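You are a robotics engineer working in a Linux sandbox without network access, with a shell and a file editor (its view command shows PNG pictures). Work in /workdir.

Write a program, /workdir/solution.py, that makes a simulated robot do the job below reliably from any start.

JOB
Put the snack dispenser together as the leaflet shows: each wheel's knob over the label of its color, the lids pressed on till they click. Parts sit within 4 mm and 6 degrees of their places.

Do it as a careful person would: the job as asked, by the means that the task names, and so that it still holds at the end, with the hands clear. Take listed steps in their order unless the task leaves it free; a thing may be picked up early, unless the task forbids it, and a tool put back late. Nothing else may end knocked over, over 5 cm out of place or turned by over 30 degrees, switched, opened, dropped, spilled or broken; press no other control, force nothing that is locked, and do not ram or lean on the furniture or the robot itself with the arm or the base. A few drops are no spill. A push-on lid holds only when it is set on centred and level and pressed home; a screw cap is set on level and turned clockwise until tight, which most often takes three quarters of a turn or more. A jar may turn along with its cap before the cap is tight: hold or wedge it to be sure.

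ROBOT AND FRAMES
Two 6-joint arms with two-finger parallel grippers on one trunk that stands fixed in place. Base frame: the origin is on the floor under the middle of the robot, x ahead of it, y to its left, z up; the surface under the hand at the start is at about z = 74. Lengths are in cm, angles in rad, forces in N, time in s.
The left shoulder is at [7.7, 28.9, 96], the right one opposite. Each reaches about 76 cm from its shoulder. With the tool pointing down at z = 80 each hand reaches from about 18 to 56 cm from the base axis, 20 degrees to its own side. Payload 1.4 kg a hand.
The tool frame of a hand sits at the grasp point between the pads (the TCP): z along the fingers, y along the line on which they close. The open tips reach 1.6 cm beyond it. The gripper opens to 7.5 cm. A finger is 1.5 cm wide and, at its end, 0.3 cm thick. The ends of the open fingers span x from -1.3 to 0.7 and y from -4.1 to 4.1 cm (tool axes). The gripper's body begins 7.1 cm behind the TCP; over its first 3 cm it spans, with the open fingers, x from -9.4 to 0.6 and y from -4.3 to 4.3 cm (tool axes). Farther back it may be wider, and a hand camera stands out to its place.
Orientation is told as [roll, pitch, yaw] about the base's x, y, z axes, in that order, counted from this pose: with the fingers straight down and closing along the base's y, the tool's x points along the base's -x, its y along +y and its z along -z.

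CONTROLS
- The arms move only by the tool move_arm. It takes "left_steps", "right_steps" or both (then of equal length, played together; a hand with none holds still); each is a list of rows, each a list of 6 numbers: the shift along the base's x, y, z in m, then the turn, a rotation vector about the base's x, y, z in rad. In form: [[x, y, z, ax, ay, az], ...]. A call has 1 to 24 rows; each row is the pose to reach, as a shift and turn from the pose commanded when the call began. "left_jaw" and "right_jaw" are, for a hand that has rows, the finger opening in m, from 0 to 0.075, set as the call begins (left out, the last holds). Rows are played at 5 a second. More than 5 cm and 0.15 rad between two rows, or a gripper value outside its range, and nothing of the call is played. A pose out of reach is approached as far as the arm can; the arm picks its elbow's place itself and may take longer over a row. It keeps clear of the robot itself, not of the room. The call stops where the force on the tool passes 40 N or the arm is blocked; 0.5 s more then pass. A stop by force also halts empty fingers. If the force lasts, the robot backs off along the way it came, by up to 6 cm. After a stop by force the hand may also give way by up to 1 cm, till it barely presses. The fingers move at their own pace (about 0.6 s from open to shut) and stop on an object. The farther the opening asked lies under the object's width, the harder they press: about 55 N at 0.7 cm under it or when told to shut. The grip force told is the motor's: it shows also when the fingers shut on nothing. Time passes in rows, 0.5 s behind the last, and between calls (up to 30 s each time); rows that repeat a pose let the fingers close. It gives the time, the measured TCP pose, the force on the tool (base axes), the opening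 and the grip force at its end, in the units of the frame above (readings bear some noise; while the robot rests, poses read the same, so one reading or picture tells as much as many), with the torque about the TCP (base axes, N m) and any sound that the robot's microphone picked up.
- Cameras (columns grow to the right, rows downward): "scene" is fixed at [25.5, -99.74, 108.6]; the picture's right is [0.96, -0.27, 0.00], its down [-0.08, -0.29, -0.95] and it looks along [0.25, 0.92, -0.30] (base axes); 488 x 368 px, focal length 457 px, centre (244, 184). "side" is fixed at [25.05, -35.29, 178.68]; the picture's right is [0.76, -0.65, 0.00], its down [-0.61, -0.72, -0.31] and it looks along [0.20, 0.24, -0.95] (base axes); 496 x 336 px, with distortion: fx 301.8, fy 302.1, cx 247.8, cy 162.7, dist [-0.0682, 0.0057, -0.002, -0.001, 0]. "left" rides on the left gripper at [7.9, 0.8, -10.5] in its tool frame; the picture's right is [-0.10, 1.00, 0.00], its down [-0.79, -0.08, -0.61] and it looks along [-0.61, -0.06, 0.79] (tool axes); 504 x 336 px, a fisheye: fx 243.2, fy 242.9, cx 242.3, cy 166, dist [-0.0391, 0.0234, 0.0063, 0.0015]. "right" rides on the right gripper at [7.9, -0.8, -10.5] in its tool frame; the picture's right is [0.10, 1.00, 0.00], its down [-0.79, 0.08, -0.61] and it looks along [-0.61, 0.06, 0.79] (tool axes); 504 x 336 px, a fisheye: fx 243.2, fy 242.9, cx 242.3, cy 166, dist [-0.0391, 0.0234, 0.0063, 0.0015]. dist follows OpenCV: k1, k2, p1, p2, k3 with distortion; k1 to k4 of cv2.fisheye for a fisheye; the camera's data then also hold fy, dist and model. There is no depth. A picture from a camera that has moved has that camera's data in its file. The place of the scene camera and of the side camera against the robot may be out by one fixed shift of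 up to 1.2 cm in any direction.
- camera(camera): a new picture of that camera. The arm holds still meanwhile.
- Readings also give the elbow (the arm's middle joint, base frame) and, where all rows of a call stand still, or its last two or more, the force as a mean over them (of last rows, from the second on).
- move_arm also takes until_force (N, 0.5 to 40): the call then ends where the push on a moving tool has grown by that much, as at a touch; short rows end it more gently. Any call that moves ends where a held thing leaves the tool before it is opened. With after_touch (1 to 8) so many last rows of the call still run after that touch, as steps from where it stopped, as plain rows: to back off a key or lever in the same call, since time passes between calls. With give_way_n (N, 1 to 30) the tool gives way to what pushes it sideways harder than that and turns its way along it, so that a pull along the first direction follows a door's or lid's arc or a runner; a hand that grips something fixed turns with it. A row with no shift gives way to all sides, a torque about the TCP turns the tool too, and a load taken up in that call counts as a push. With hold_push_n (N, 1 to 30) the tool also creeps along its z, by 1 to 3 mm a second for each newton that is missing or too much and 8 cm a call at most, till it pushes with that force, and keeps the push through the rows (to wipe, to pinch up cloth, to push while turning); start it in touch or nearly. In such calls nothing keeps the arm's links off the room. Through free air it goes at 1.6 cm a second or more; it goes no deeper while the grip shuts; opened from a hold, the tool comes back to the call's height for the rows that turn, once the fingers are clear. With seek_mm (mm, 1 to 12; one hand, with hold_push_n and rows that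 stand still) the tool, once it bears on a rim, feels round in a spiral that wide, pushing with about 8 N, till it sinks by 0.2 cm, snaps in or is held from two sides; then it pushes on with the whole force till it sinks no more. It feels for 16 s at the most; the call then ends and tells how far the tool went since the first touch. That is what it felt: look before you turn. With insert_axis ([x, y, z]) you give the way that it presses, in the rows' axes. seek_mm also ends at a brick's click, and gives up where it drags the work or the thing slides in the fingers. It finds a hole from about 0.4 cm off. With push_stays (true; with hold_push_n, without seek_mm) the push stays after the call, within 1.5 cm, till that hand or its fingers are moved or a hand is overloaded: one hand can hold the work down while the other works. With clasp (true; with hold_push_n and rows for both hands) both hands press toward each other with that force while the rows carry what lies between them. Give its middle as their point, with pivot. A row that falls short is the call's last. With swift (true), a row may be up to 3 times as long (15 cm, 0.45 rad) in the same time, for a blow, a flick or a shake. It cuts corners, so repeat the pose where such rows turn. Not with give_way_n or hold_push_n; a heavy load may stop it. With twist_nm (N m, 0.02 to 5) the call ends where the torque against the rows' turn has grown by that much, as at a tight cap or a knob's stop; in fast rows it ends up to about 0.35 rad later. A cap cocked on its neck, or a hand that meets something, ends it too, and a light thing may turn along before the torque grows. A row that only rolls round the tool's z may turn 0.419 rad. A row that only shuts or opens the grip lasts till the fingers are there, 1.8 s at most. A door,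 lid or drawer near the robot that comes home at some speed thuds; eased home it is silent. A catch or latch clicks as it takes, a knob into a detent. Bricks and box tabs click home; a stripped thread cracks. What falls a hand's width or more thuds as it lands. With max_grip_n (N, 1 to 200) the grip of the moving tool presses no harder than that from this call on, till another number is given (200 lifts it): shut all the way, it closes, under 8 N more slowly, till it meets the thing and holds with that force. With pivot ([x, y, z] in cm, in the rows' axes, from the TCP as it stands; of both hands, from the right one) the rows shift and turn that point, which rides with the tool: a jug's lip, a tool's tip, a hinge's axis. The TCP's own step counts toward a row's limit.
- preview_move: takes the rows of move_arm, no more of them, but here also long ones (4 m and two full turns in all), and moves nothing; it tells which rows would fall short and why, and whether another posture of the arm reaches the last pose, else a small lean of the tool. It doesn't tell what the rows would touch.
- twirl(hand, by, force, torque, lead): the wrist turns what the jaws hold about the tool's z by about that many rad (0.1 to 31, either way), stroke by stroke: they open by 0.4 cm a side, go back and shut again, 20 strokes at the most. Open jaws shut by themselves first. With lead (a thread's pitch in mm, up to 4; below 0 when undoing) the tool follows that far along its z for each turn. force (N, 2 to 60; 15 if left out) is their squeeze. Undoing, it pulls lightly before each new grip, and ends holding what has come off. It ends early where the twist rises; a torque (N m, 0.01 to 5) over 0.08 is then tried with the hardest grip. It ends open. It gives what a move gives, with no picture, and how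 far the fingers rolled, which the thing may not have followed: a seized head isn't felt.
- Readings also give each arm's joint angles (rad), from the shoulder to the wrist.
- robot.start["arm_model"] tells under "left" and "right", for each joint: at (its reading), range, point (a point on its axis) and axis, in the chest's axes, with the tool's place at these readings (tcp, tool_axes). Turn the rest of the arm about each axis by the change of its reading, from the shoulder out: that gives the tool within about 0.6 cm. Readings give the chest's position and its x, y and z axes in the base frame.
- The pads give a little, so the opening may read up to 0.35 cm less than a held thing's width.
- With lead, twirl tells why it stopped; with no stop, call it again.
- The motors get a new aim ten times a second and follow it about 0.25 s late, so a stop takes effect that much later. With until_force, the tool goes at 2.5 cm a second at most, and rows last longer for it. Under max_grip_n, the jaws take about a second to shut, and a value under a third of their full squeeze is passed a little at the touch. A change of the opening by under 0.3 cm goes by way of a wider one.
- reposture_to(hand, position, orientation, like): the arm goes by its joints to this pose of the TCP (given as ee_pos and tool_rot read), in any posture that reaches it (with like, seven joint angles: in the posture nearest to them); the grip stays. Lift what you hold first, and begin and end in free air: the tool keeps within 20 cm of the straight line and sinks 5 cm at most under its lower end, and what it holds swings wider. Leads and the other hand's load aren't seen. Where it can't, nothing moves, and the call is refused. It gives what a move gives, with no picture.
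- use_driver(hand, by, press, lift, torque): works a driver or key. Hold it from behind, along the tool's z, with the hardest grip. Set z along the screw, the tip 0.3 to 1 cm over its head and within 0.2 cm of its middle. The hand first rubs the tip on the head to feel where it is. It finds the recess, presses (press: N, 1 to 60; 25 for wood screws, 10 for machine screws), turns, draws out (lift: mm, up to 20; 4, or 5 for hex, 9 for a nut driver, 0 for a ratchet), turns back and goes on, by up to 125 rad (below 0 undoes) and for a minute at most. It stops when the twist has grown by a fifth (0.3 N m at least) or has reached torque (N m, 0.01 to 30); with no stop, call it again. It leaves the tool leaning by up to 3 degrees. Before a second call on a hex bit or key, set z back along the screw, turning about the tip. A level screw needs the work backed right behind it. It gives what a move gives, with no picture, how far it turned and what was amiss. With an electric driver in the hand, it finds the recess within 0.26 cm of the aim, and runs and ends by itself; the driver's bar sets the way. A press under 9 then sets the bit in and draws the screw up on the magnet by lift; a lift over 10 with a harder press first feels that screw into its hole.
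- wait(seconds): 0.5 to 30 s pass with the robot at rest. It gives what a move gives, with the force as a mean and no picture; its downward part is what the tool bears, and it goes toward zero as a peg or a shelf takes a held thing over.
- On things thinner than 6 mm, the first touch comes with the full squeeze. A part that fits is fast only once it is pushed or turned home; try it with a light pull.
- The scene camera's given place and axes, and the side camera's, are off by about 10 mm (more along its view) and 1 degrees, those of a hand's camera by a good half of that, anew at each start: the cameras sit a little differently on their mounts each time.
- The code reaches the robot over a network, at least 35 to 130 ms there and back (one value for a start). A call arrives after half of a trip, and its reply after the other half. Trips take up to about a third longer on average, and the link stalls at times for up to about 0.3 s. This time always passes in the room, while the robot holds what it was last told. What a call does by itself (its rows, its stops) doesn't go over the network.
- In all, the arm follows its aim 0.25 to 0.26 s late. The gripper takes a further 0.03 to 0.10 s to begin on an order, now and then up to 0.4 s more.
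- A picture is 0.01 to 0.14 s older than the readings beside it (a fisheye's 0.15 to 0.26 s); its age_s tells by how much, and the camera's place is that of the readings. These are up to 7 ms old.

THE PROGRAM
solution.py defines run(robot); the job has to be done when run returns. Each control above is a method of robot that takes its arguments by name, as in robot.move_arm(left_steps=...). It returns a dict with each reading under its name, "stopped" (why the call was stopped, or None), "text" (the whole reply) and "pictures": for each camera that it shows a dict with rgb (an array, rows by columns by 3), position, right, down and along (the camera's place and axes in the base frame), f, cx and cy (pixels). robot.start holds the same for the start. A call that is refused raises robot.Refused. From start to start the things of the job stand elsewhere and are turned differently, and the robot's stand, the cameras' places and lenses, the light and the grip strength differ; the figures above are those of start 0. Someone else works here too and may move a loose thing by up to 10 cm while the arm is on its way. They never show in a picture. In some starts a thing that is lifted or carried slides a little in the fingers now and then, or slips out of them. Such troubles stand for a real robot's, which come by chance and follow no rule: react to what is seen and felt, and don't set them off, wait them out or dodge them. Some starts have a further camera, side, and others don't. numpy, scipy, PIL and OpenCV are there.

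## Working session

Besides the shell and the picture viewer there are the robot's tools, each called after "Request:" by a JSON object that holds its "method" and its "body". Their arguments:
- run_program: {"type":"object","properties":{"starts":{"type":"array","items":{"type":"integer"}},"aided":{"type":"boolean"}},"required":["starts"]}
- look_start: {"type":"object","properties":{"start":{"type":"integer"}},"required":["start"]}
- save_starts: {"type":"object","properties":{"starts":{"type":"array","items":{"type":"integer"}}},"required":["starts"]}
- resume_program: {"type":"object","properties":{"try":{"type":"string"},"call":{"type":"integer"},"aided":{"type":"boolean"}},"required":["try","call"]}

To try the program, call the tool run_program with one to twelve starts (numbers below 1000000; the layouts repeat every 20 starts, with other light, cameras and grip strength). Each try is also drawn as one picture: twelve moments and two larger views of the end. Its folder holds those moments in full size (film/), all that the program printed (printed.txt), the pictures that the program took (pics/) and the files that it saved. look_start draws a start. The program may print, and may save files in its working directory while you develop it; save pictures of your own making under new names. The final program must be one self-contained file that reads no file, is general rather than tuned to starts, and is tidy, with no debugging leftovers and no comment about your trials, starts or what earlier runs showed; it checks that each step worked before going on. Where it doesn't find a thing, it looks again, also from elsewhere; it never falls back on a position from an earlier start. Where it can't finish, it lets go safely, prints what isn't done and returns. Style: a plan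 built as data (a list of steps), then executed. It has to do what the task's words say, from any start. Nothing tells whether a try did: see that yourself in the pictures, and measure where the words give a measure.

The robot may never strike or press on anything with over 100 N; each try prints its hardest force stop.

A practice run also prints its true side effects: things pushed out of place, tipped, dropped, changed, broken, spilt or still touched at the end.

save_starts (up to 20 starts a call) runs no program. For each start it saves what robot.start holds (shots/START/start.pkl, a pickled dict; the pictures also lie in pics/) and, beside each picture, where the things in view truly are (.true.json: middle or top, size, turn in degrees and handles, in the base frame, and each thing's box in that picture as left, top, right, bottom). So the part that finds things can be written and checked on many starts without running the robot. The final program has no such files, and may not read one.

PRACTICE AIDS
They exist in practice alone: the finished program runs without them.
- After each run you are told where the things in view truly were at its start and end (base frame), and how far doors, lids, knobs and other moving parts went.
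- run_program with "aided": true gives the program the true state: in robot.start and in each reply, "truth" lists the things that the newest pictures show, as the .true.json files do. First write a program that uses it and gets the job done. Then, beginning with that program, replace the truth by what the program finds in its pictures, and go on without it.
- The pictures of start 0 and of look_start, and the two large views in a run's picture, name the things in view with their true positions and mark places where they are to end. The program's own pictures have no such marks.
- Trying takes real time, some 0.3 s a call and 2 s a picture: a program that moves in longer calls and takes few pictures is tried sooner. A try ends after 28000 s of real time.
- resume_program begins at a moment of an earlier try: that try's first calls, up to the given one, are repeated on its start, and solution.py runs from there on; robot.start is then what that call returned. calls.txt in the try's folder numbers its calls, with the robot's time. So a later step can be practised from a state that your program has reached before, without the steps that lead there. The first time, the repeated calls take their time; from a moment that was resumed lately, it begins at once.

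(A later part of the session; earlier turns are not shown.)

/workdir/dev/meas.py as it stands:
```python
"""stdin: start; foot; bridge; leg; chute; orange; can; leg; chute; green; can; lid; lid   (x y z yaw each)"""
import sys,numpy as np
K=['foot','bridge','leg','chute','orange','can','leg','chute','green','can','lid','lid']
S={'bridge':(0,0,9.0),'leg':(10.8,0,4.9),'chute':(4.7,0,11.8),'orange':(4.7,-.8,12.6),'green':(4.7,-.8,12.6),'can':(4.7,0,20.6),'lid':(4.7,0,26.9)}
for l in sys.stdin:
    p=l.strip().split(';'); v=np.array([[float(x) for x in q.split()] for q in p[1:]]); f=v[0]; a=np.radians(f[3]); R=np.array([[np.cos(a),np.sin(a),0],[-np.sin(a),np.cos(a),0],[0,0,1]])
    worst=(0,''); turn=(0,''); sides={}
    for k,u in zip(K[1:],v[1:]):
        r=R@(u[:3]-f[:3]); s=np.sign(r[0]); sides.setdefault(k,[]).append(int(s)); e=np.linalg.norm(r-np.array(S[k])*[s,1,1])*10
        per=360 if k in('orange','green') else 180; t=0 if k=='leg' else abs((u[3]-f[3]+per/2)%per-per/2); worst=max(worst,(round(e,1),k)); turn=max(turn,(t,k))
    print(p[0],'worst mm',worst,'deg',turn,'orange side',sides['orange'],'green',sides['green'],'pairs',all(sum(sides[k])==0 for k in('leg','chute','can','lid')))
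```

```bash
cd /workdir/dev; python3 meas.py <<'E'
228;44.6 -1.2 75.9 -173;44.6 -1.2 84.9 -173;33.9 -2.6 80.8 -38;39.9 -1.8 87.7 -173;49.2 0.5 88.5 -173;39.9 -1.7 96.5 -173;55.3 0.2 80.8 -127;49.3 -0.5 87.7 7;39.8 -1.0 88.5 -173;49.3 -0.5 96.5 6;39.9 -1.7 102.8 8;49.3 -0.5 102.8 -174
229;39.7 3.0 75.9 -70;39.7 3.0 84.9 110;36.1 13.1 80.8 -22;41.3 -1.4 87.7 -70;37.2 7.2 88.5 -71;41.3 -1.4 96.5 110;43.4 -7.2 80.8 -34;38.1 7.4 87.7 109;40.4 -1.7 88.5 -71;38.1 7.5 96.5 109;38.1 7.5 102.8 -71;41.3 -1.4 102.8 110
230;41.3 -2.0 75.9 175;41.3 -2.0 84.9 -5;52.1 -3.0 80.8 -49;46.0 -2.4 87.7 175;46.1 -1.4 88.5 175;36.6 -1.6 96.5 175;30.5 -1.1 80.8 41;36.6 -1.6 87.7 175;36.6 -1.0 88.5 175;46.0 -2.4 96.5 -4;46.0 -2.4 102.8 -4;36.6 -1.6 102.8 -5
231;40.7 -2.7 75.9 -31;40.7 -2.7 84.9 149;50.0 -8.3 80.8 -41;44.7 -5.1 87.7 -30;36.3 -1.0 88.5 -31;36.7 -0.2 96.5 -31;31.4 2.9 80.8 17;36.6 -0.3 87.7 -31;44.4 -5.7 88.5 -30;44.8 -5.2 96.5 151;44.7 -5.2 102.8 151;36.7 -0.2 102.8 -31
232;39.0 0.6 75.9 -74;39.1 0.5 84.9 -73;36.0 10.9 80.8 -29;37.7 5.1 87.7 -73;36.7 4.7 88.5 -73;37.7 5.1 96.5 108;42.1 -9.8 80.8 -40;40.4 -4.0 87.7 106;39.8 -4.1 88.5 -74;40.5 -3.9 96.5 -74;40.5 -3.9 102.8 -74;37.7 5.1 102.8 -71
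233;42.6 0.2 75.9 -83;42.6 0.2 84.9 -83;43.9 -10.5 80.8 -81;43.2 -4.5 87.7 -83;41.5 4.7 88.5 -83;43.3 -4.4 96.5 -83;41.3 10.9 80.8 -48;42.1 4.8 87.7 97;42.6 -4.6 88.5 -83;42.1 4.9 96.5 97;42.1 4.9 102.8 -83;43.3 -4.4 102.8 97
E
cat seq.py; python3 seq.py 032_start229 | tail -5
```

```text
228 worst mm (np.float64(3.3), 'orange') deg (np.float64(1.0), 'lid') orange side [-1] green [1] pairs True
229 worst mm (np.float64(1.6), 'green') deg (np.float64(1.0), 'orange') orange side [-1] green [1] pairs True
230 worst mm (np.float64(2.2), 'orange') deg (np.float64(1.0), 'lid') orange side [-1] green [1] pairs True
231 worst mm (np.float64(1.4), 'green') deg (np.float64(2.0), 'lid') orange side [-1] green [1] pairs True
232 worst mm (np.float64(3.1), 'orange') deg (np.float64(3.0), 'lid') orange side [-1] green [1] pairs True
233 worst mm (np.float64(2.8), 'orange') deg (np.float64(0.0), 'orange') orange side [-1] green [1] pairs True
import sys,glob,cv2,json,numpy as np
d=glob.glob(f'/workdir/runs/{sys.argv[1]}')[0]
calls=[(int(l.split()[0]),l.split()[1]) for l in open(d+'/calls.txt') if 'camera' in l]
fs=sorted([f for f in glob.glob(d+'/pics/*.png') if not f.split('/')[-1].startswith('000_')],key=lambda f:int(f.split('/')[-1].split('_')[0]))
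if len(sys.argv)==2:
    print(' '.join(f"{i}{f.split('_')[-1][0]}#{c}({','.join('%.0f'%x for x in json.load(open(f[:-4]+'.json'))['position'])})" for i,((c,t),f) in enumerate(zip(calls,fs))))
else:
    T=[]
    for i in map(int,sys.argv[2:]):
        im=np.ascontiguousarray((255*(cv2.imread(fs[i])[::-1,::-1]/255.)**.7).astype(np.uint8)); cv2.putText(im,f'{i} #{calls[i][0]} t{calls[i][1]}',(4,20),0,.7,(0,255,255),2); T.append(im)
    T+=[np.zeros_like(T[0])]*(-len(T)%3); cv2.imwrite('/workdir/v/a.png',np.vstack([np.hstack(T[i:i+3]) for i in range(0,len(T),3)]))
0l#4(19,43,109) 1l#7(28,20,110) 2l#10(36,17,108) 3l#13(37,39,108) 4l#16(31,50,108) 5l#19(22,30,107) 6r#22(19,-43,109) 7r#25(28,-20,110) 8r#28(36,-17,108) 9r#31(37,-39,108) 10r#34(31,-50,109) 11r#37(22,-30,107) 12r#41(33,-10,88) 13r#44(34,-10,85) 14r#47(34,-9,83) 15r#51(34,-9,86) 16r#55(45,-18,87) 17r#62(45,-17,88) 18l#66(45,28,91) 19l#69(46,28,88) 20l#72(46,27,85) 21l#77(40,26,85) 22l#81(35,23,85) 23l#85(30,20,86) 24l#89(26,15,86) 25l#93(25,15,91) 26r#97(38,-11,88) 27r#100(39,-10,85) 28r#103(40,-10,83) 29r#108(38,-10,83) 30r#112(35,-10,83) 31r#116(33,-10,83) 32r#120(31,-10,83) 33r#124(29,-10,88) 34r#127(41,-15,91) 35r#130(42,-15,89) 36r#133(43,-15,87) 37r#138(43,-15,90) 38r#143(30,2,92) 39l#145(38,46,97) 40r#148(30,2,91) 41l#150(38,46,97) 42r#161(30,2,88) 43r#165(29,1,92) 44l#167(38,46,97) 45r#171(44,-21,91) 46r#174(45,-21,88) 47r#177(46,-21,87) 48r#186(46,-20,90) 49r#190(34,-16,92) 50l#192(45,20,94) 51r#195(34,-15,91) 52l#197(45,20,94) 53r#205(34,-15,88) 54r#209(33,-16,92) 55l#211(45,20,93) 56r#216(44,-15,86) 57r#219(44,-16,84) 58r#222(45,-17,81) 59r#228(45,-17,85) 60r#234(45,-9,94) 61l#236(54,30,94) 62r#239(45,-9,94) 63l#241(54,30,94) 64r#249(45,-9,91) 65r#253(46,-11,95) 66l#255(54,30,94) 67l#259(47,42,91) 68l#262(48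,41,89) 69l#265(48,40,86) 70l#269(48,40,89) 71l#274(29,-5,100) 72r#276(46,-30,101) 73l#279(29,-5,100) 74r#281(46,-30,101) 75l#290(29,-5,97) 76l#294(28,-5,101) 77r#296(46,-30,101) 78l#300(46,38,94) 79l#303(46,39,91) 80l#306(46,39,89) 81l#310(46,39,92) 82l#315(27,4,102) 83r#317(41,-30,95) 84l#320(27,4,101) 85r#322(41,-30,95) 86l#330(27,4,98) 87l#334(25,4,102) 88r#336(41,-30,95) 89l#341(45,39,93) 90l#344(45,39,90) 91l#347(46,38,88) 92l#355(46,38,91) 93l#361(41,5,108) 94r#363(46,-17,100) 95l#366(41,5,107) 96r#368(46,-17,100) 97l#381(41,5,101) 98l#385(40,4,105) 99r#387(46,-17,100) 100l#392(39,37,93) 101l#395(39,37,91) 102l#398(39,37,88) 103l#405(39,36,92) 104l#411(43,-2,108) 105r#413(51,-25,100) 106l#416(43,-2,108) 107r#418(51,-25,100) 108l#431(43,-2,101) 109l#435(42,-2,106) 110r#437(51,-25,100) 111l#443(57,29,83) 112l#446(59,28,81) 113l#449(59,26,80) 114l#455(59,26,83) 115l#460(38,12,100) 116r#462(46,-27,98) 117l#465(38,11,101) 118r#467(46,-27,98) 119l#482(38,12,96) 120l#486(37,16,98) 121r#488(46,-27,98) 122l#493(50,38,91) 123l#496(52,37,88) 124l#499(53,37,87) 125l#508(53,37,90) 126l#511(44,23,90) 127l#519(43,21,90) 128l#523(45,40,95) 129l#526(46,39,92) 130l#529(46,39,90) 131l#538(46,39,93) 132l#543(36,18,110) 133r#545(41,-30,101) 134l#548(33,19,107) 135r#550(41,-30,101) 136l#564(35,18,107) 137l#568(35,19,111) 138r#570(41,-30,101) 139r#575(33,-35,84) 140r#578(34,-33,82) 141r#581(34,-32,80) 142r#585(34,-32,83) 143r#590(34,-5,110) 144l#592(43,38,111) 145r#595(34,-5,109) 146l#597(43,38,111) 147r#605(34,-5,107) 148r#609(33,-8,111) 149l#611(43,38,111) 150r#615(35,-48,84) 151r#618(36,-46,82) 152r#621(36,-45,80) 153r#625(36,-45,83) 154r#630(37,-15,110) 155l#632(48,22,109) 156r#635(37,-14,109) 157l#637(48,22,109) 158r#645(37,-14,107) 159r#649(36,-16,111) 160l#651(48,22,109) 161l#655(19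,45,108) 162l#658(51,25,97) 163l#661(51,25,97) 164r#664(19,-43,109) 165r#667(48,-28,98) 166r#670(48,-28,98) 167l#673(19,45,108) 168l#676(36,17,107) 169l#679(38,40,107) 170l#682(32,51,108) 171l#685(22,31,107) 172l#688(42,38,105) 173l#691(42,38,105) 174r#694(19,-43,109) 175r#697(29,-20,110) 176r#700(37,-17,108) 177r#703(37,-40,107) 178r#706(31,-50,107) 179r#709(22,-30,107) 180r#712(51,-30,96) 181r#715(51,-30,96) 182l#718(19,45,108) 183l#721(57,24,98) 184l#724(57,24,98) 185l#727(43,33,98) 186l#730(49,41,98) 187l#733(45,49,98) 188l#736(40,40,98) 189r#739(19,-43,109) 190r#742(48,-35,97) 191r#745(34,-26,103) 192r#748(50,-16,98) 193r#751(50,-16,98) 194l#754(19,45,108) 195l#757(49,41,98) 196l#760(43,33,98) 197l#763(57,24,98) 198l#766(57,24,98) 199l#769(40,40,98) 200l#772(45,49,98) 201r#775(19,-43,109) 202r#778(50,-16,98) 203r#781(50,-16,98) 204r#784(42,-35,97) 205r#787(34,-26,103) 206l#790(19,45,108) 207l#793(49,41,98) 208l#796(43,33,98) 209l#799(57,25,98) 210l#802(57,25,98) 211l#805(45,49,98) 212l#808(40,40,97) 213r#811(19,-43,109) 214r#814(50,-16,98) 215r#817(50,-16,98) 216r#820(42,-34,97) 217r#823(48,-34,97) 218l#826(19,44,108) 219l#829(36,17,107) 220l#832(38,40,107) 221l#835(32,51,108) 222l#838(22,31,106) 223l#841(42,38,105) 224l#844(42,38,105) 225r#847(19,-43,109) 226r#850(29,-20,110) 227r#853(37,-17,108) 228r#856(37,-40,107) 229r#859(31,-50,107) 230r#862(22,-30,107) 231r#865(51,-30,96) 232r#868(51,-30,96) 233l#871(19,45,108) 234l#874(49,41,98) 235l#877(43,33,97) 236l#880(45,49,98) 237l#883(40,40,97) 238r#886(19,-43,109) 239r#889(42,-35,97) 240r#892(48,-35,97) 241r#895(50,-16,98) 242r#898(50,-16,98) 243l#901(19,44,108) 244l#904(49,41,98) 245l#907(43,33,97) 246l#910(41,40,98) 247l#913(45,49,98) 248r#916(19,-43,109) 249r#919(50,-16,98) 250r#922(50,-16,98) 251r#925(42,-35,97)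 252r#928(34,-26,103) 253l#931(19,45,108) 254l#934(43,33,98) 255l#937(49,41,98) 256l#940(47,28,98) 257l#943(47,28,97) 258l#946(40,40,97) 259l#949(45,49,98) 260r#952(19,-43,109) 261r#955(50,-16,98) 262r#958(50,-16,98) 263r#961(43,-34,97) 264r#964(43,-34,97)
```

View /workdir/runs/032_start229/film.png

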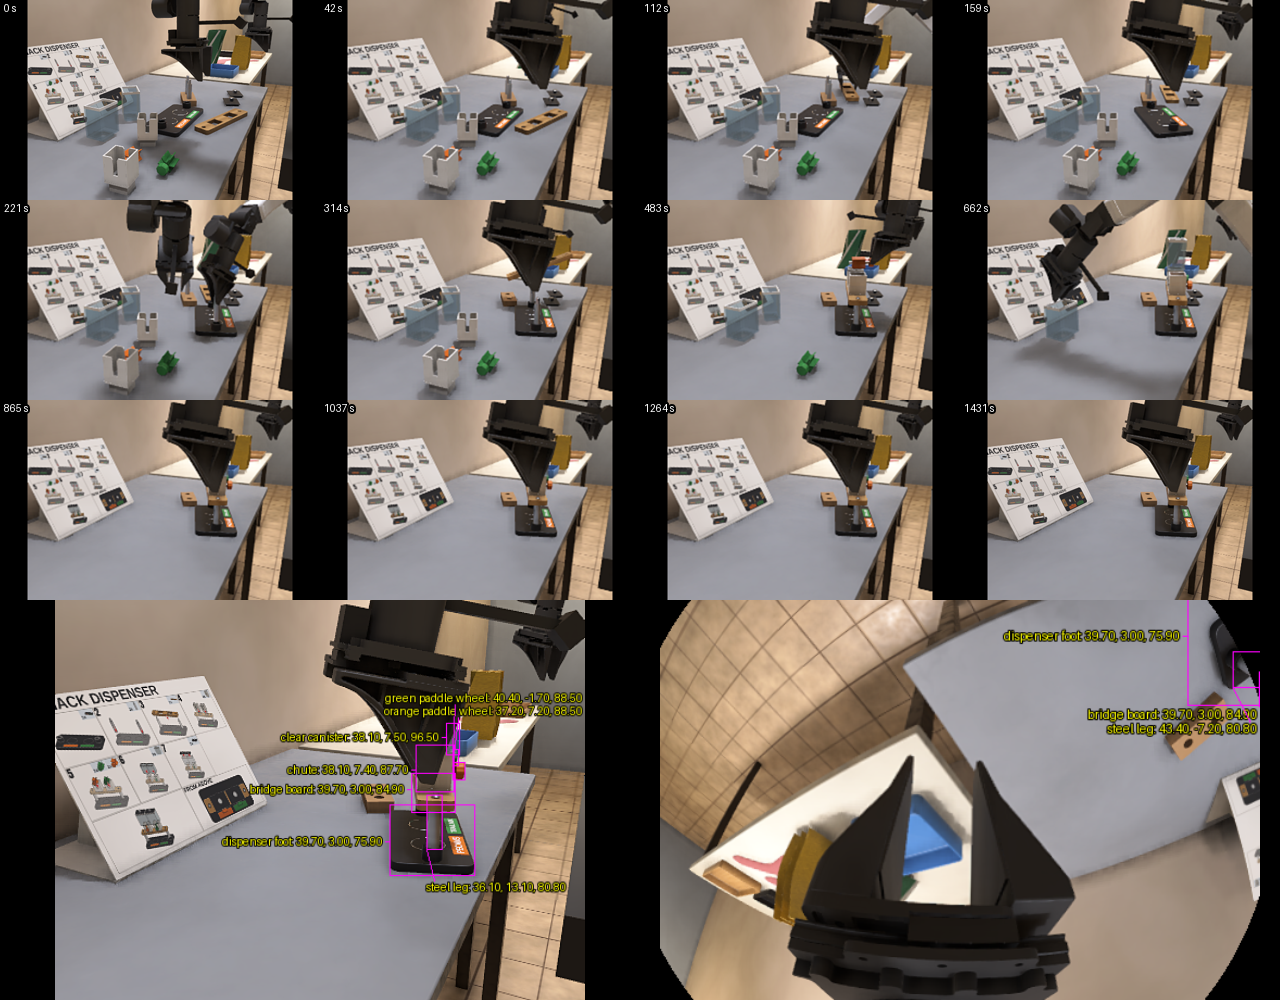

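```bash
cd /workdir/dev; cat meas.py; cat src/2_shapes.py | sed -n 95,230p; sed -n 130,175p src/5_plan.py; python3 seq.py 032_start229 161 162 163 164 165 166 168 172 175
```

```text
"""stdin: start; foot; bridge; leg; chute; orange; can; leg; chute; green; can; lid; lid   (x y z yaw each)"""
import sys,numpy as np
K=['foot','bridge','leg','chute','orange','can','leg','chute','green','can','lid','lid']
S={'bridge':(0,0,9.0),'leg':(10.8,0,4.9),'chute':(4.7,0,11.8),'orange':(4.7,-.8,12.6),'green':(4.7,-.8,12.6),'can':(4.7,0,20.6),'lid':(4.7,0,26.9)}
for l in sys.stdin:
    p=l.strip().split(';'); v=np.array([[float(x) for x in q.split()] for q in p[1:]]); f=v[0]; a=np.radians(f[3]); R=np.array([[np.cos(a),np.sin(a),0],[-np.sin(a),np.cos(a),0],[0,0,1]])
    worst=(0,''); turn=(0,''); sides={}
    for k,u in zip(K[1:],v[1:]):
        r=R@(u[:3]-f[:3]); s=np.sign(r[0]); sides.setdefault(k,[]).append(int(s)); e=np.linalg.norm(r-np.array(S[k])*[s,1,1])*10
        per=360 if k in('orange','green') else 180; t=0 if k=='leg' else abs((u[3]-f[3]+per/2)%per-per/2); worst=max(worst,(round(e,1),k)); turn=max(turn,(t,k))
    print(p[0],'worst mm',worst,'deg',turn,'orange side',sides['orange'],'green',sides['green'],'pairs',all(sum(sides[k])==0 for k in('leg','chute','can','lid')))
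LABEL_Y, LABEL_Z = -4.76, 1.68


def foot_shape():
    s = Shape()
    s.slab(12.94, 6.42, 1.6, 1.68)
    s.rect((0, 0, 1.68), 12.91, 6.39, 1, 1.6)
    s.rect((0, 0, 0.18), 12.94, 6.42, 1, 1.6)
    for k in (-1, 1):
        s.rod(k * SOCKET_X, 1.54, 1.68, 3.8)
        s.arc((k * SOCKET_X, 0, 3.8), 1.54)
        s.arc((k * SOCKET_X, 0, 3.8), 1.02, 1)
        s.arc((k * SOCKET_X, 0, 1.68), 1.54, 1)
        s.rect((k * CHUTE_X, LABEL_Y, LABEL_Z), 4.035, 1.24, -1)
    return s.finish([both(13), both(6.5), (0, 1.8)],
                    *[[(x - 1.5, x + 1.5), both(1.5), (1.8, 3.8)] for x in both(SOCKET_X)])


def bridge_shape():
    s = Shape()
    s.slab(12.47, 2.8, 0.9, 1.6)
    s.rect((0, 0, 0.06), 12.46, 2.78, 0, 0.9)
    s.rect((0, 0, 1.6), 12.5, 2.82, 0, 0.9)
    for k in (-1, 1):
        s.arc((k * SOCKET_X, 0, 1.6), 0.62, 1)
        s.rect((k * CHUTE_X, 0, 1.6), 2.25, 1.85, 1)
    return s.finish([both(12.5), both(2.8), (0, 1.6)])


def block_shape():
    s = Shape()
    s.block(both(6.5), both(2.8), (0, 2.6))
    s.posts(6.5, 2.8, 0, 2.6)
    for z in (0.13, 2.6):
        s.rect((0, 0, z), 6.5, 2.8)
    return s.finish([both(6.5), both(2.8), (0, 2.6)])


def leaflet_shape():
    s = Shape()
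    s.frame = pose(rx(62 * DEG), (0, -2.6, 13.4))
    s.block(both(21), both(14.85), (-0.3, 0))
    s.rect((0, 0, 0), 21, 14.85, -1)
    return s.finish(*[[both(21), (0.53 * z - 9.7, 9.7), (z, z + 4.4)] for z in np.arange(6) * 4.4])


def leg_shape():
    s = Shape()
    s.rod(0, 0.98, 0, 8.5)
    s.rod(0, 0.58, 8.5, 10.3)
    for z, r in ((0, 0.98), (8.52, 0.98), (10.48, 0.47)):
        s.arc((0, 0, z), r)
    return s.finish([both(1), both(1), (0, 8.5)], [both(0.6), both(0.6), (8.5, 10.5)])


def chute_shape():
    s = Shape()
    hx, hy, wall, slot, low, floor, top = 2.8, 2.6, 0.31, 0.55, 2.4, 4.6, 8.8
    s.block(both(2.2), both(1.8), (0, low))
    s.block(both(hx), both(hy), (low, floor))
    s.posts(2.2, 1.8, 0, low)
    s.rect((0, 0, 0), 2.2, 1.8)
    s.posts(hx, hy, low, top)
    s.rect((0, 0, low), hx, hy)
    for i in (-1, 1):
        s.block((i * hx, i * (hx - wall)), both(hy), (floor, top))
        s.line((i * hx, -hy, top), (i * hx, hy, top), (-i, 0, 0))
        s.line((i * (hx - wall), wall - hy, top), (i * (hx - wall), hy - wall, top), (i, 0, 0))
        s.line((-slot, i * hy, floor), (slot, i * hy, floor))
        for j in (-1, 1):
            s.block((i * slot, i * hx), (j * hy, j * (hy - wall)), (floor, top))
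            for inset, lit in ((0, -j), (wall, j)):
                y = j * (hy - inset)
                s.line((i * (slot + 0.5), y, top), (i * (hx - inset), y, top), (0, lit, 0))
                s.line((i * slot, y, floor), (i * slot, y, top - 0.75))
    return s.finish([both(hx), both(hy), (low, top)], [both(2.2), both(1.8), (0, low)])


def canister_shape():
    s = Shape()
    hx, hy, wall, low, rim, top = 4.24, 2.93, 0.34, 1.29, 10.44, 11.2
    for i in (-1, 1):
        s.block((i * hx, i * (hx - wall)), both(hy), (rim, top))
        s.block(both(hx), (i * hy, i * (hy - wall)), (rim, top))
    s.rect((0, 0, top), hx, hy, -1)
    s.rect((0, 0, top), hx - wall, hy - wall, 1)
    s.rect((0, 0, rim), hx, hy)
    s.rect((0, 0, rim), hx - wall, hy - wall)
    s.posts(4.2, 2.9, low, rim)
    s.rect((0, 0, low), 4.2, 2.9)
    s.rect((0, 0, 0.08), 2.45, 2.23)
    s.rect((0, 0, 1.49), 2.17, 1.96)
    return s.finish([both(4.2), both(2.9), (low, 6)], [both(2.45), both(2.25), (0, low)],
                    *[[(x - 0.15, x + 0.15), both(2.9), (6, top)] for x in both(4.07)],
                    *[[both(4.2), (y - 0.15, y + 0.15), (6, top)] for y in both(2.77)])


def lid_shape():
    s = Shape()
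    s.block(both(4.33), both(3.02), (0.64, 0.97))
    s.block(both(3.8), both(2.41), (0, 0.64))
    s.rect((0, 0, 0.97), 4.33, 3.02, 1)
    s.rect((0, 0, 0.64), 4.33, 3.02, 1)
    s.rect((0, 0, 0), 3.8, 2.41, 1)
    s.rod(0, 0.83, 0.97, 2.22)
    s.arc((0, 0, 2.52), 1.05, -1)
    s.arc((0, 0, 0.97), 0.83, 1)
    return s.finish([both(4.3), both(3), (0, 1)], [both(1), both(1), (1, 2.7)])


def wheel_shape(paddles):
    s = Shape()
    axle = s.frame = pose(rx(-np.pi / 2))
    s.rod(0, 1.31, -3.67, -2.4)
    s.rod(0, 0.35, -2.4, -1.19)
    s.rod(0, 0.35, 2.93, 3.8)
    for z, r in ((-3.67, 1.31), (-2.4, 1.31), (3.8, 0.35)):
        s.arc((0, 0, z), r)
    for k in range(paddles):
        s.frame = axle @ pose(rz(np.pi / 2 + np.pi * (1 + 2 * k) / paddles))
        s.block((0, 2.1), both(0.08), (-1.19, 2.93))
        s.line((2.1, 0, -1.19), (2.1, 0, 2.93))
        for z in (-1.19, 2.93):
            s.line((0.7, 0, z), (2.1, 0, z))
    return s.finish([both(1.9), (-1.2, 2.9), both(1.6)], [both(1.2), (-3.7, -2.4), both(1.2)],
                    [both(0.4), (-2.4, 3.8), both(0.4)])


SHAPES = {'foot': foot_shape(), 'bridge': bridge_shape(), 'block': block_shape(), 'leg': leg_shape(),
          'chute': chute_shape(), 'canister': canister_shape(), 'lid': lid_shape(),
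          'orange': wheel_shape(4), 'green': wheel_shape(6), 'leaflet': leaflet_shape()}

PARTS = {'foot': 1, 'leaflet': 1, 'block': 1, 'leg': 2, 'bridge': 1, 'chute': 2, 'orange': 1, 'green': 1,
         'canister': 2, 'lid': 2}
FIXTURES = ('leaflet', 'block')
NAMES = {kind: kind + ' wheel' * (kind in ('orange', 'green')) for kind in PARTS}
# Where the parts go in the foot's frame, how deep they go into what, and the turns that look the same.
Seat = namedtuple('Seat', 'x y z depth into turns')
HALF_TURN = [pose(), pose(rz(np.pi))]
WHEEL_SEAT = Seat(CHUTE_X, -0.87, 14.5, 5.7, 'chute', [pose()])
SEATS = {'leg': Seat(SOCKET_X, 0, 1.6, 2.2, 'foot', [pose(rz(a * DEG)) for a in AROUND]),
         'bridge': Seat(0, 0, 10.1, 2.0, 'leg', HALF_TURN),
         'chute': Seat(CHUTE_X, 0, 9.3, 2.4, 'bridge', HALF_TURN),
         'orange': WHEEL_SEAT, 'green': WHEEL_SEAT,
         'canister': Seat(CHUTE_X, 0, 16.85, 1.25, 'chute', HALF_TURN),
         'lid': Seat(CHUTE_X, 0, 27.45, 0.65, 'canister', HALF_TURN)}
HOVER, LIFT, BACK_OFF = 1.8, 3.5, 5.0


def swing(end, turn, run):
    """A drag of the foot by one socket. Its far end only follows, so the grip need not turn it."""
    far = np.array([-13.0 * end, 0, 0])
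    path = [pose(rz(t * turn), far + t * run * np.sinc(t * turn / 2 / np.pi) * rz(t * turn / 2)[:, 0]) @ pose(p=-far)
            for t in np.linspace(0, 1, 9)]
    return Swing(end, np.array(path), 0.5 + abs(run) / 30 + abs(turn) / 3)


Swing = namedtuple('Swing', 'end path cost')
SWINGS = [swing(end, turn * DEG, run) for end, turn, run in product((-1, 1), range(-70, 71, 10), range(-12, 13, 3))
          if turn or run]


def seat_pose(kind, side):
    seat = SEATS[kind]
    return pose(p=(side * seat.x, seat.y, seat.z))


CORNER_FIRST = [(-0.3, 0.5, 9, 0), (-0.3, 0, 9, 0), (-0.3, -0.55, 9, 0), (0.3, -0.6, 9, 0), (0.3, -0.7, 7, 3),
                (0.3, -0.78, 5, -3), (0.3, -0.85, 3, 3), (0.3, -0.9, 1.5, -3), (0.2, -1, 0, 0), (0.1, -1.3, 0, 0),
                (0, -1.65, 0, 0)]


@lru_cache
def ways_in(kind, side):
    """Lists of poses, in the seat's frame, that lead a part home.

    The canister's spout fits closely: one corner dips in and feels for the chute's corner, then it rocks upright.
    """
    depth = SEATS[kind].depth
    if kind != 'canister':
        heights = np.r_[depth + np.array([0.8, 0.5, 0.2]), np.linspace(depth - 0.35, 0.2, 1 + int(depth + 0.4)), -0.4]
        return np.array([[pose(p=height * UP) for height in heights]])
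```

View /workdir/v/a.png

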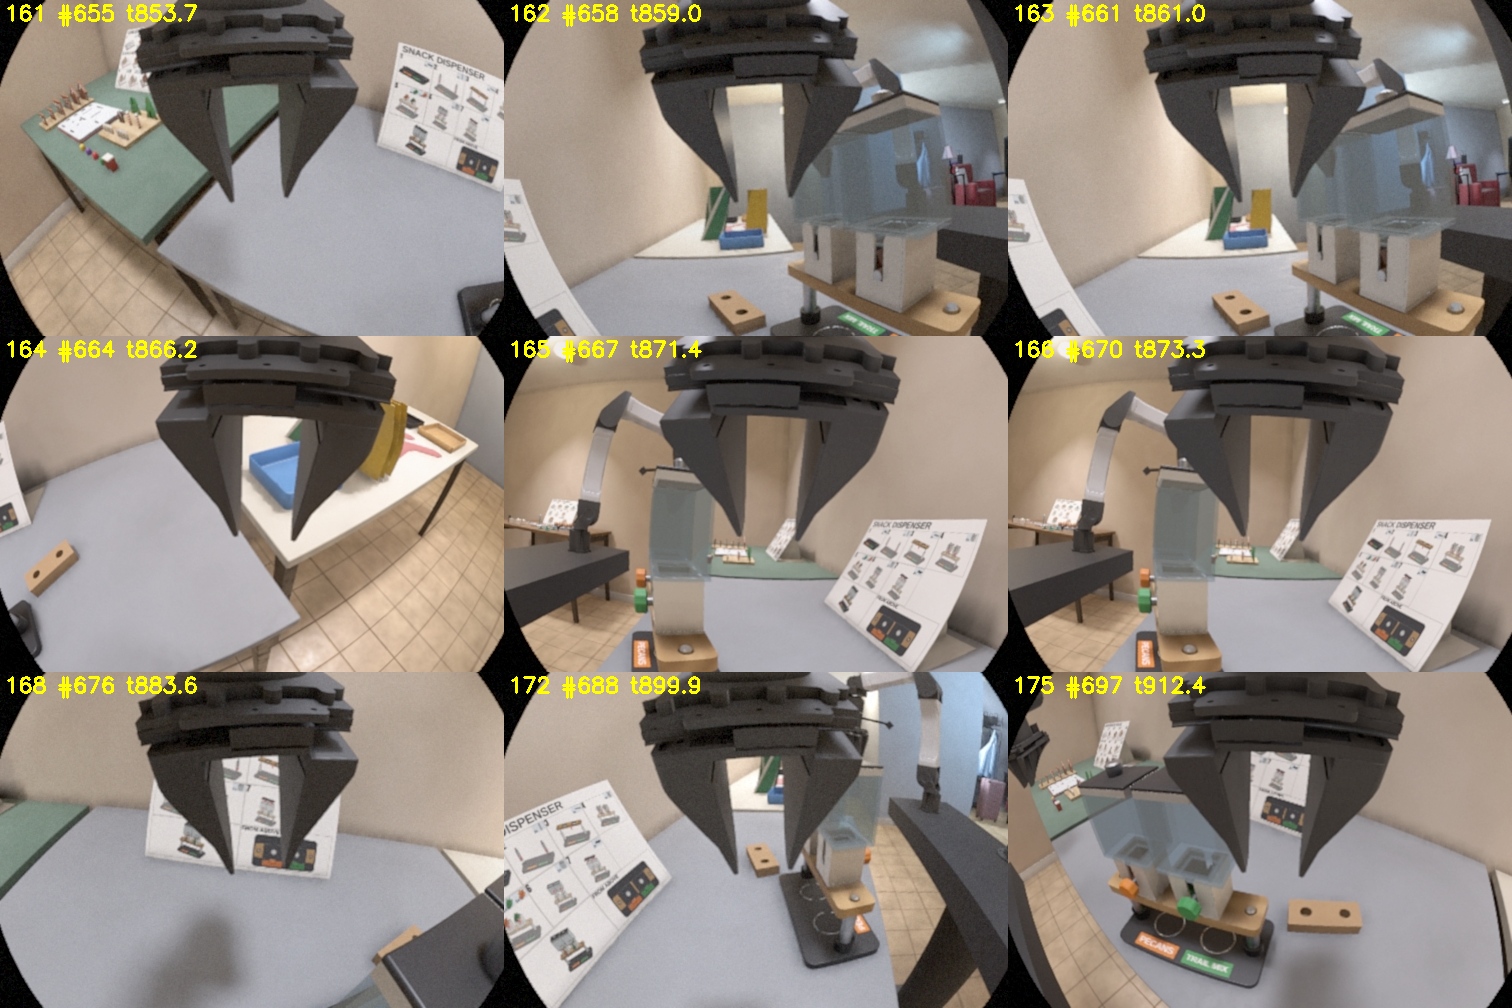

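```bash
cd /workdir/dev; python3 seq.py 032_start228 | tr ' ' '\n' | sed -n 12,200p | tr '\n' ' '; cat ../runs/032_start228/printed.txt
```

```text
11r#37(22,-30,108) 12r#41(35,-22,90) 13r#44(35,-22,87) 14r#47(35,-21,84) 15r#51(35,-22,88) 16r#56(35,-22,89) 17r#63(35,-21,90) 18l#67(50,10,84) 19l#70(52,10,81) 20l#73(53,10,80) 21l#83(51,8,80) 22l#87(48,7,80) 23l#91(45,6,80) 24l#95(42,6,80) 25l#99(39,7,84) 26r#103(34,-38,89) 27r#106(35,-37,86) 28r#109(36,-37,84) 29r#114(36,-37,88) 30r#119(46,-9,90) 31l#121(41,24,94) 32r#124(45,-9,89) 33l#126(41,24,94) 34r#139(46,-9,86) 35r#143(44,-10,89) 36l#145(41,24,94) 37r#149(36,-25,93) 38r#152(36,-25,91) 39r#155(37,-25,88) 40r#159(37,-25,92) 41r#164(36,-13,94) 42l#166(52,25,97) 43r#169(36,-13,93) 44l#171(52,25,97) 45r#180(36,-13,89) 46r#184(37,-14,94) 47l#186(52,25,97) 48r#191(34,-45,88) 49r#194(35,-44,85) 50r#197(34,-43,83) 51r#201(34,-43,86) 52l#206(19,42,109) 53l#209(28,19,110) 54l#212(36,16,108) 55l#215(36,39,107) 56l#218(31,49,108) 57l#221(22,30,107) 58r#224(19,-44,109) 59r#227(28,-20,110) 60r#230(36,-18,108) 61r#233(37,-40,107) 62r#236(31,-51,108) 63r#239(22,-31,107) 64r#242(36,-14,102) 65r#245(17,-63,97) 66r#249(33,-44,88) 67r#252(34,-43,85) 68r#255(34,-42,83) 69l#262(19,42,109) 70l#265(28,19,109) 71l#268(36,16,107) 72l#271(37,38,107) 73l#274(30,49,108) 74l#277(22,29,107) 75r#280(19,-44,109) 76r#283(28,-20,110) 77r#286(36,-18,107) 78r#289(37,-41,108) 79r#292(31,-51,108) 80r#295(22,-31,107) 81r#298(34,-49,106) 82r#301(15,-64,97) 83r#305(33,-44,88) 84r#308(33,-43,85) 85r#311(33,-42,83) 86r#319(33,-42,86) 87r#324(33,-3,97) 88l#326(41,24,93) 89r#329(33,-4,96) 90l#331(41,24,93) 91r#341(33,-4,93) 92r#345(32,-4,98) 93l#347(41,24,93) 94l#352(37,17,89) 95l#355(39,17,86) 96l#358(40,18,84) 97l#363(39,18,87) 98l#368(47,12,98) 99r#370(43,-25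,93) 100l#373(47,12,98) 101r#375(43,-25,93) 102l#388(47,12,95) 103l#392(47,14,98) 104r#394(43,-25,93) 105l#399(32,24,93) 106l#402(32,25,90) 107l#405(32,26,88) 108l#413(32,26,92) 109l#419(38,9,102) 110r#421(52,-29,94) 111l#424(38,10,101) 112r#426(52,-29,94) 113l#435(38,9,98) 114l#439(38,11,102) 115r#441(52,-29,94) 116l#446(56,35,83) 117l#449(58,34,80) 118l#452(59,33,79) 119l#460(59,34,82) 120l#464(49,13,82) 121l#474(48,10,82) 122l#479(55,42,85) 123l#482(55,41,82) 124l#485(55,40,80) 125l#494(55,39,83) 126l#498(46,17,101) 127r#500(51,-24,102) 128l#503(46,17,99) 129r#505(51,-24,102) 130l#520(46,17,93) 131l#524(46,19,97) 132r#526(51,-24,101) 133l#530(33,19,90) 134l#533(34,19,87) 135l#536(34,19,85) 136l#541(34,19,88) 137l#545(42,20,88) 138l#551(43,20,89) 139l#555(23,1,85) 140l#558(24,2,82) 141l#561(26,2,81) 142l#573(20,42,109) 143l#576(28,19,110) 144l#579(36,16,108) 145l#582(37,38,108) 146l#585(31,49,108) 147l#588(22,30,107) 148l#591(40,29,102) 149l#594(44,28,102) 150r#597(18,-44,109) 151r#600(28,-21,110) 152r#603(36,-18,107) 153r#606(37,-40,107) 154r#609(31,-51,108) 155r#612(21,-31,107) 156r#615(31,-1,102) 157r#618(22,11,102) 158l#623(30,6,92) 159l#626(30,6,89) 160l#629(30,6,87) 161l#635(31,6,90) 162l#639(35,32,90) 163l#646(35,32,91) 164l#649(28,37,83) 165l#652(30,35,80) 166l#655(30,34,79) 167l#664(30,34,82) 168l#669(38,16,99) 169r#671(50,-23,101) 170l#674(38,16,98) 171r#676(50,-23,101) 172l#689(38,16,91) 173l#693(38,19,95) 174r#695(50,-23,101) 175l#699(28,39,88) 176l#702(29,39,85) 177l#705(31,39,84) 178l#709(31,39,87) 179l#714(36,-2,104) 180r#716(51,-31,101) 181l#719(38,-0,105) 182r#721(51,-31,101) 183l#738(36,-2,101) 184l#742(33,-2,104) 185r#744(51,-31,101) 186l#749(52,29,91) 187l#752(54,29,88) 188l#755(55,28,86) 189l#759(55,28,89) 190l#764(27,-3,107) 191r#766(44,-32,101) 192l#769(26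,-2,103) 193r#771(44,-32,101) 194l#785(27,-3,103) 195l#789(25,-4,107) 196r#791(44,-32,101) 197r#796(47,-29,84) 198r#799(48,-30,82) 199r#802(48,-31,80) Trouble: the bridge is no longer in the hand
Trouble: the bridge is no longer in the hand
Trouble: the hand missed the green wheel
The dispenser is assembled.
```

View /workdir/runs/032_start228/film.png

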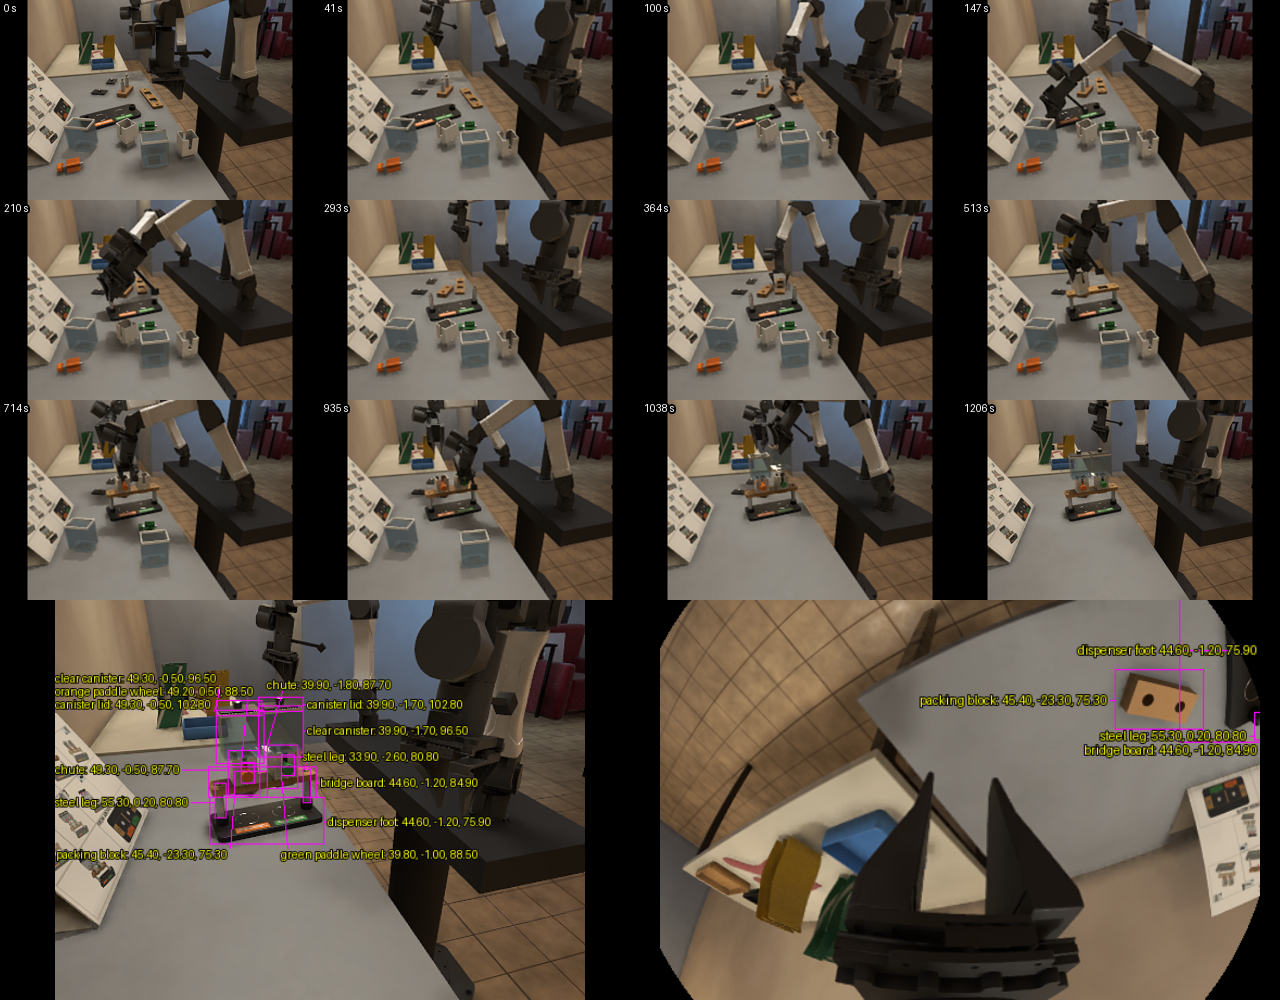

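```bash
cd /workdir/dev; python3 seq.py 032_start228 50 51 65 68 85 86 138 140 141; sed -n '197,206p;253,262p;311,320p;559,573p' ../runs/032_start228/calls.txt | tr '\n' ';'; sed -n 60,130p src/5_plan.py
```

```text
197 279.7 s camera;198 281.4 s move_arm;199 283.2 s move_arm;200 284.0 s move_arm;201 284.0 s camera;202 286.8 s move_arm;203 288.2 s move_arm;204 292.7 s move_arm;205 293.4 s move_arm;206 293.5 s camera;253 363.7 s move_arm;254 364.5 s move_arm;255 364.6 s camera;256 365.5 s move_arm;257 367.1 s move_arm;258 369.2 s move_arm;259 370.5 s move_arm;260 375.4 s move_arm;261 376.2 s move_arm;262 376.3 s camera;311 443.4 s camera;312 444.4 s move_arm;313 445.2 s move_arm;314 445.9 s move_arm;315 446.7 s move_arm;316 448.3 s move_arm;317 450.1 s move_arm;318 450.8 s move_arm;319 450.9 s camera;320 457.1 s move_arm;559 766.0 s move_arm;560 766.7 s move_arm;561 766.8 s camera;562 768.0 s move_arm;563 769.3 s move_arm;564 770.3 s move_arm;565 771.4 s move_arm;566 772.3 s move_arm;567 773.9 s move_arm;568 775.5 s move_arm;569 777.8 s move_arm;570 778.9 s move_arm;571 783.1 s move_arm;572 783.8 s move_arm;573 783.9 s camera;

def wheel_grasps(kind, paddles, span):
    """By the knob; or, only to bring it nearer, across the paddles or by one of them."""
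    floor = 0.3 - RESTS[kind][0][2, 3]
    knob, others = [], []
    for heading, tilt in product((-90, 90), (-30, -20, -10, 0, 15, 30, 37, 44)):
        ahead = tool_pose((0, 0, 0), heading * DEG, tilt * DEG)[:3, 2]
        point = (0, -3.35 if heading > 0 else -3.15, 0) - 0.8 * ahead
        knob += [grasp(point, heading, tilt, 2.5, floor, 0, 1.2, roll) for roll in (-25, -12, 0, 12, 25)]
    for heading, tilt in product((-90, 90), (0, 15, 30, 45)):
        ahead = tool_pose((0, 0, 0), heading * DEG, tilt * DEG)[:3, 2]
        others.append(grasp((0, 0.9, 0.3), heading, tilt, span, floor, 3))
        others += [grasp((0, 0.9, 1.15) - 1.6 * ahead, heading, tilt, 0.2, floor, 4, 1.2, roll)
                   for roll in both(180 / paddles)]
    return clear_of(kind, knob) + others


def canister_grasps():
    """Across the canister or by one of its end walls; if it lies, also by the spout."""
    across = [grasp(rz(heading * DEG) @ [-2.0 * np.sign(tilt) * (abs(tilt) > 50), 0, 9], heading, tilt, 5.86)
              for heading in (0, 180) for tilt in range(-70, 81, 10)]
    wall = [grasp(rz(heading * DEG) @ [0.5 * (tilt > 50), side * 4.07, 10.4 + 0.5 * (tilt > 50)],
                  heading, tilt, 0.3, cost=2, margin=2)
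            for heading, tilt, side in product((90, 270), (0, 15, 30, 45, 55, 62, 69), (-1, 1))]
    mouth = [grasp(rz(heading * DEG) @ [1.2, side * 4.07, 11.1], heading, tilt, 0.3, cost=2, margin=2)
             for heading, tilt, side in product((90, 270), (-25, -35, -45, -55), (-1, 1))]
    return (clear_of('canister', across + wall + mouth) + fallen_grasps('canister', 1, [(1, 0, 7), (-2, 0, 7)], 5.84, 2)
            + fallen_grasps('canister', 2, [(-6.3, 0, 4.4), (-6.7, 0, 4.4)], 4.9, 6, (40, 50, 60)))


def leg_grasps():
    standing = [grasp((0, 0, 7), heading, tilt, 2.0, margin=2) for heading, tilt in product(AROUND, range(10, 51, 10))]
    points = [(x, 0, 1.2) for x in (1.3, -0.2, 2.8, -1.7, -3.2)]
    return standing + fallen_grasps('leg', 1, points, 2.0, 1) + fallen_grasps('leg', 1, points, 2.0, 6, margin=0.8)


def chute_grasps():
    standing = [grasp((0, 0, 7.2), heading, tilt, 5.6 if heading % 180 else 5.2, cost=0 if heading % 180 else 0.5)
                for heading, tilt in product((0, 90, 180, 270), range(-60, 81, 10))]
    points = [(1.5, 0, 4), (-1, 0, 4)]
    lying = fallen_grasps('chute', 1, points, 5.2, 2) + fallen_grasps('chute', 2, points, 5.6, 2)
    return clear_of('chute', standing) + lying


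def bridge_grasps():
    """Across the middle; or, only to bring it clear, nearer an end or by a rail."""
    middle = [grasp((0, 0, 1.2), heading, tilt, 5.6, 0.3) for heading, tilt in product((0, 180), range(-20, 41, 10))]
    holds = [((x, 0, 1.2), 5.6) for x in (-8, -4, 4, 8)]
    holds += [((x, y, 1.2), 0.95) for x, y in product(both(CHUTE_X), both(2.33))]
    others = [grasp(point, heading, tilt, width, 0.3, 3 + abs(point[0]))
              for (point, width), heading, tilt in product(holds, (0, 180), (-15, 0, 15, 30))]
    return clear_of('bridge', middle) + others


AROUND = range(0, 360, 15)
GRASPS = {
    'foot': clear_of('foot', [grasp((x, 0, 3.3), heading, tilt, 3.1, 2.1)
                              for x, heading, tilt in product(both(SOCKET_X), AROUND, (0, 15, 30, 45))]),
    'leg': leg_grasps(),
    'bridge': bridge_grasps(),
    'chute': chute_grasps(),
    'canister': canister_grasps(),
    'lid': [grasp((0, 0, 2.4), heading, tilt, 2.1, 1.25) for heading, tilt in product(AROUND, (0, 10, 20, 30, 40))],
    'orange': wheel_grasps('orange', 4, 3.2),
    'green': wheel_grasps('green', 6, 4.2),
}
PUSHES = [grasp(0.9 * UP - 1.6 * tool_pose(UP, heading * DEG, tilt * DEG)[:3, 2], heading, tilt, 0, 0.5, margin=0.1)
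          for heading, tilt in product(AROUND[::2], (0, 20, 40, 60))]

# Where the parts go in the foot's frame, how deep they go into what, and the turns that look the same.
```

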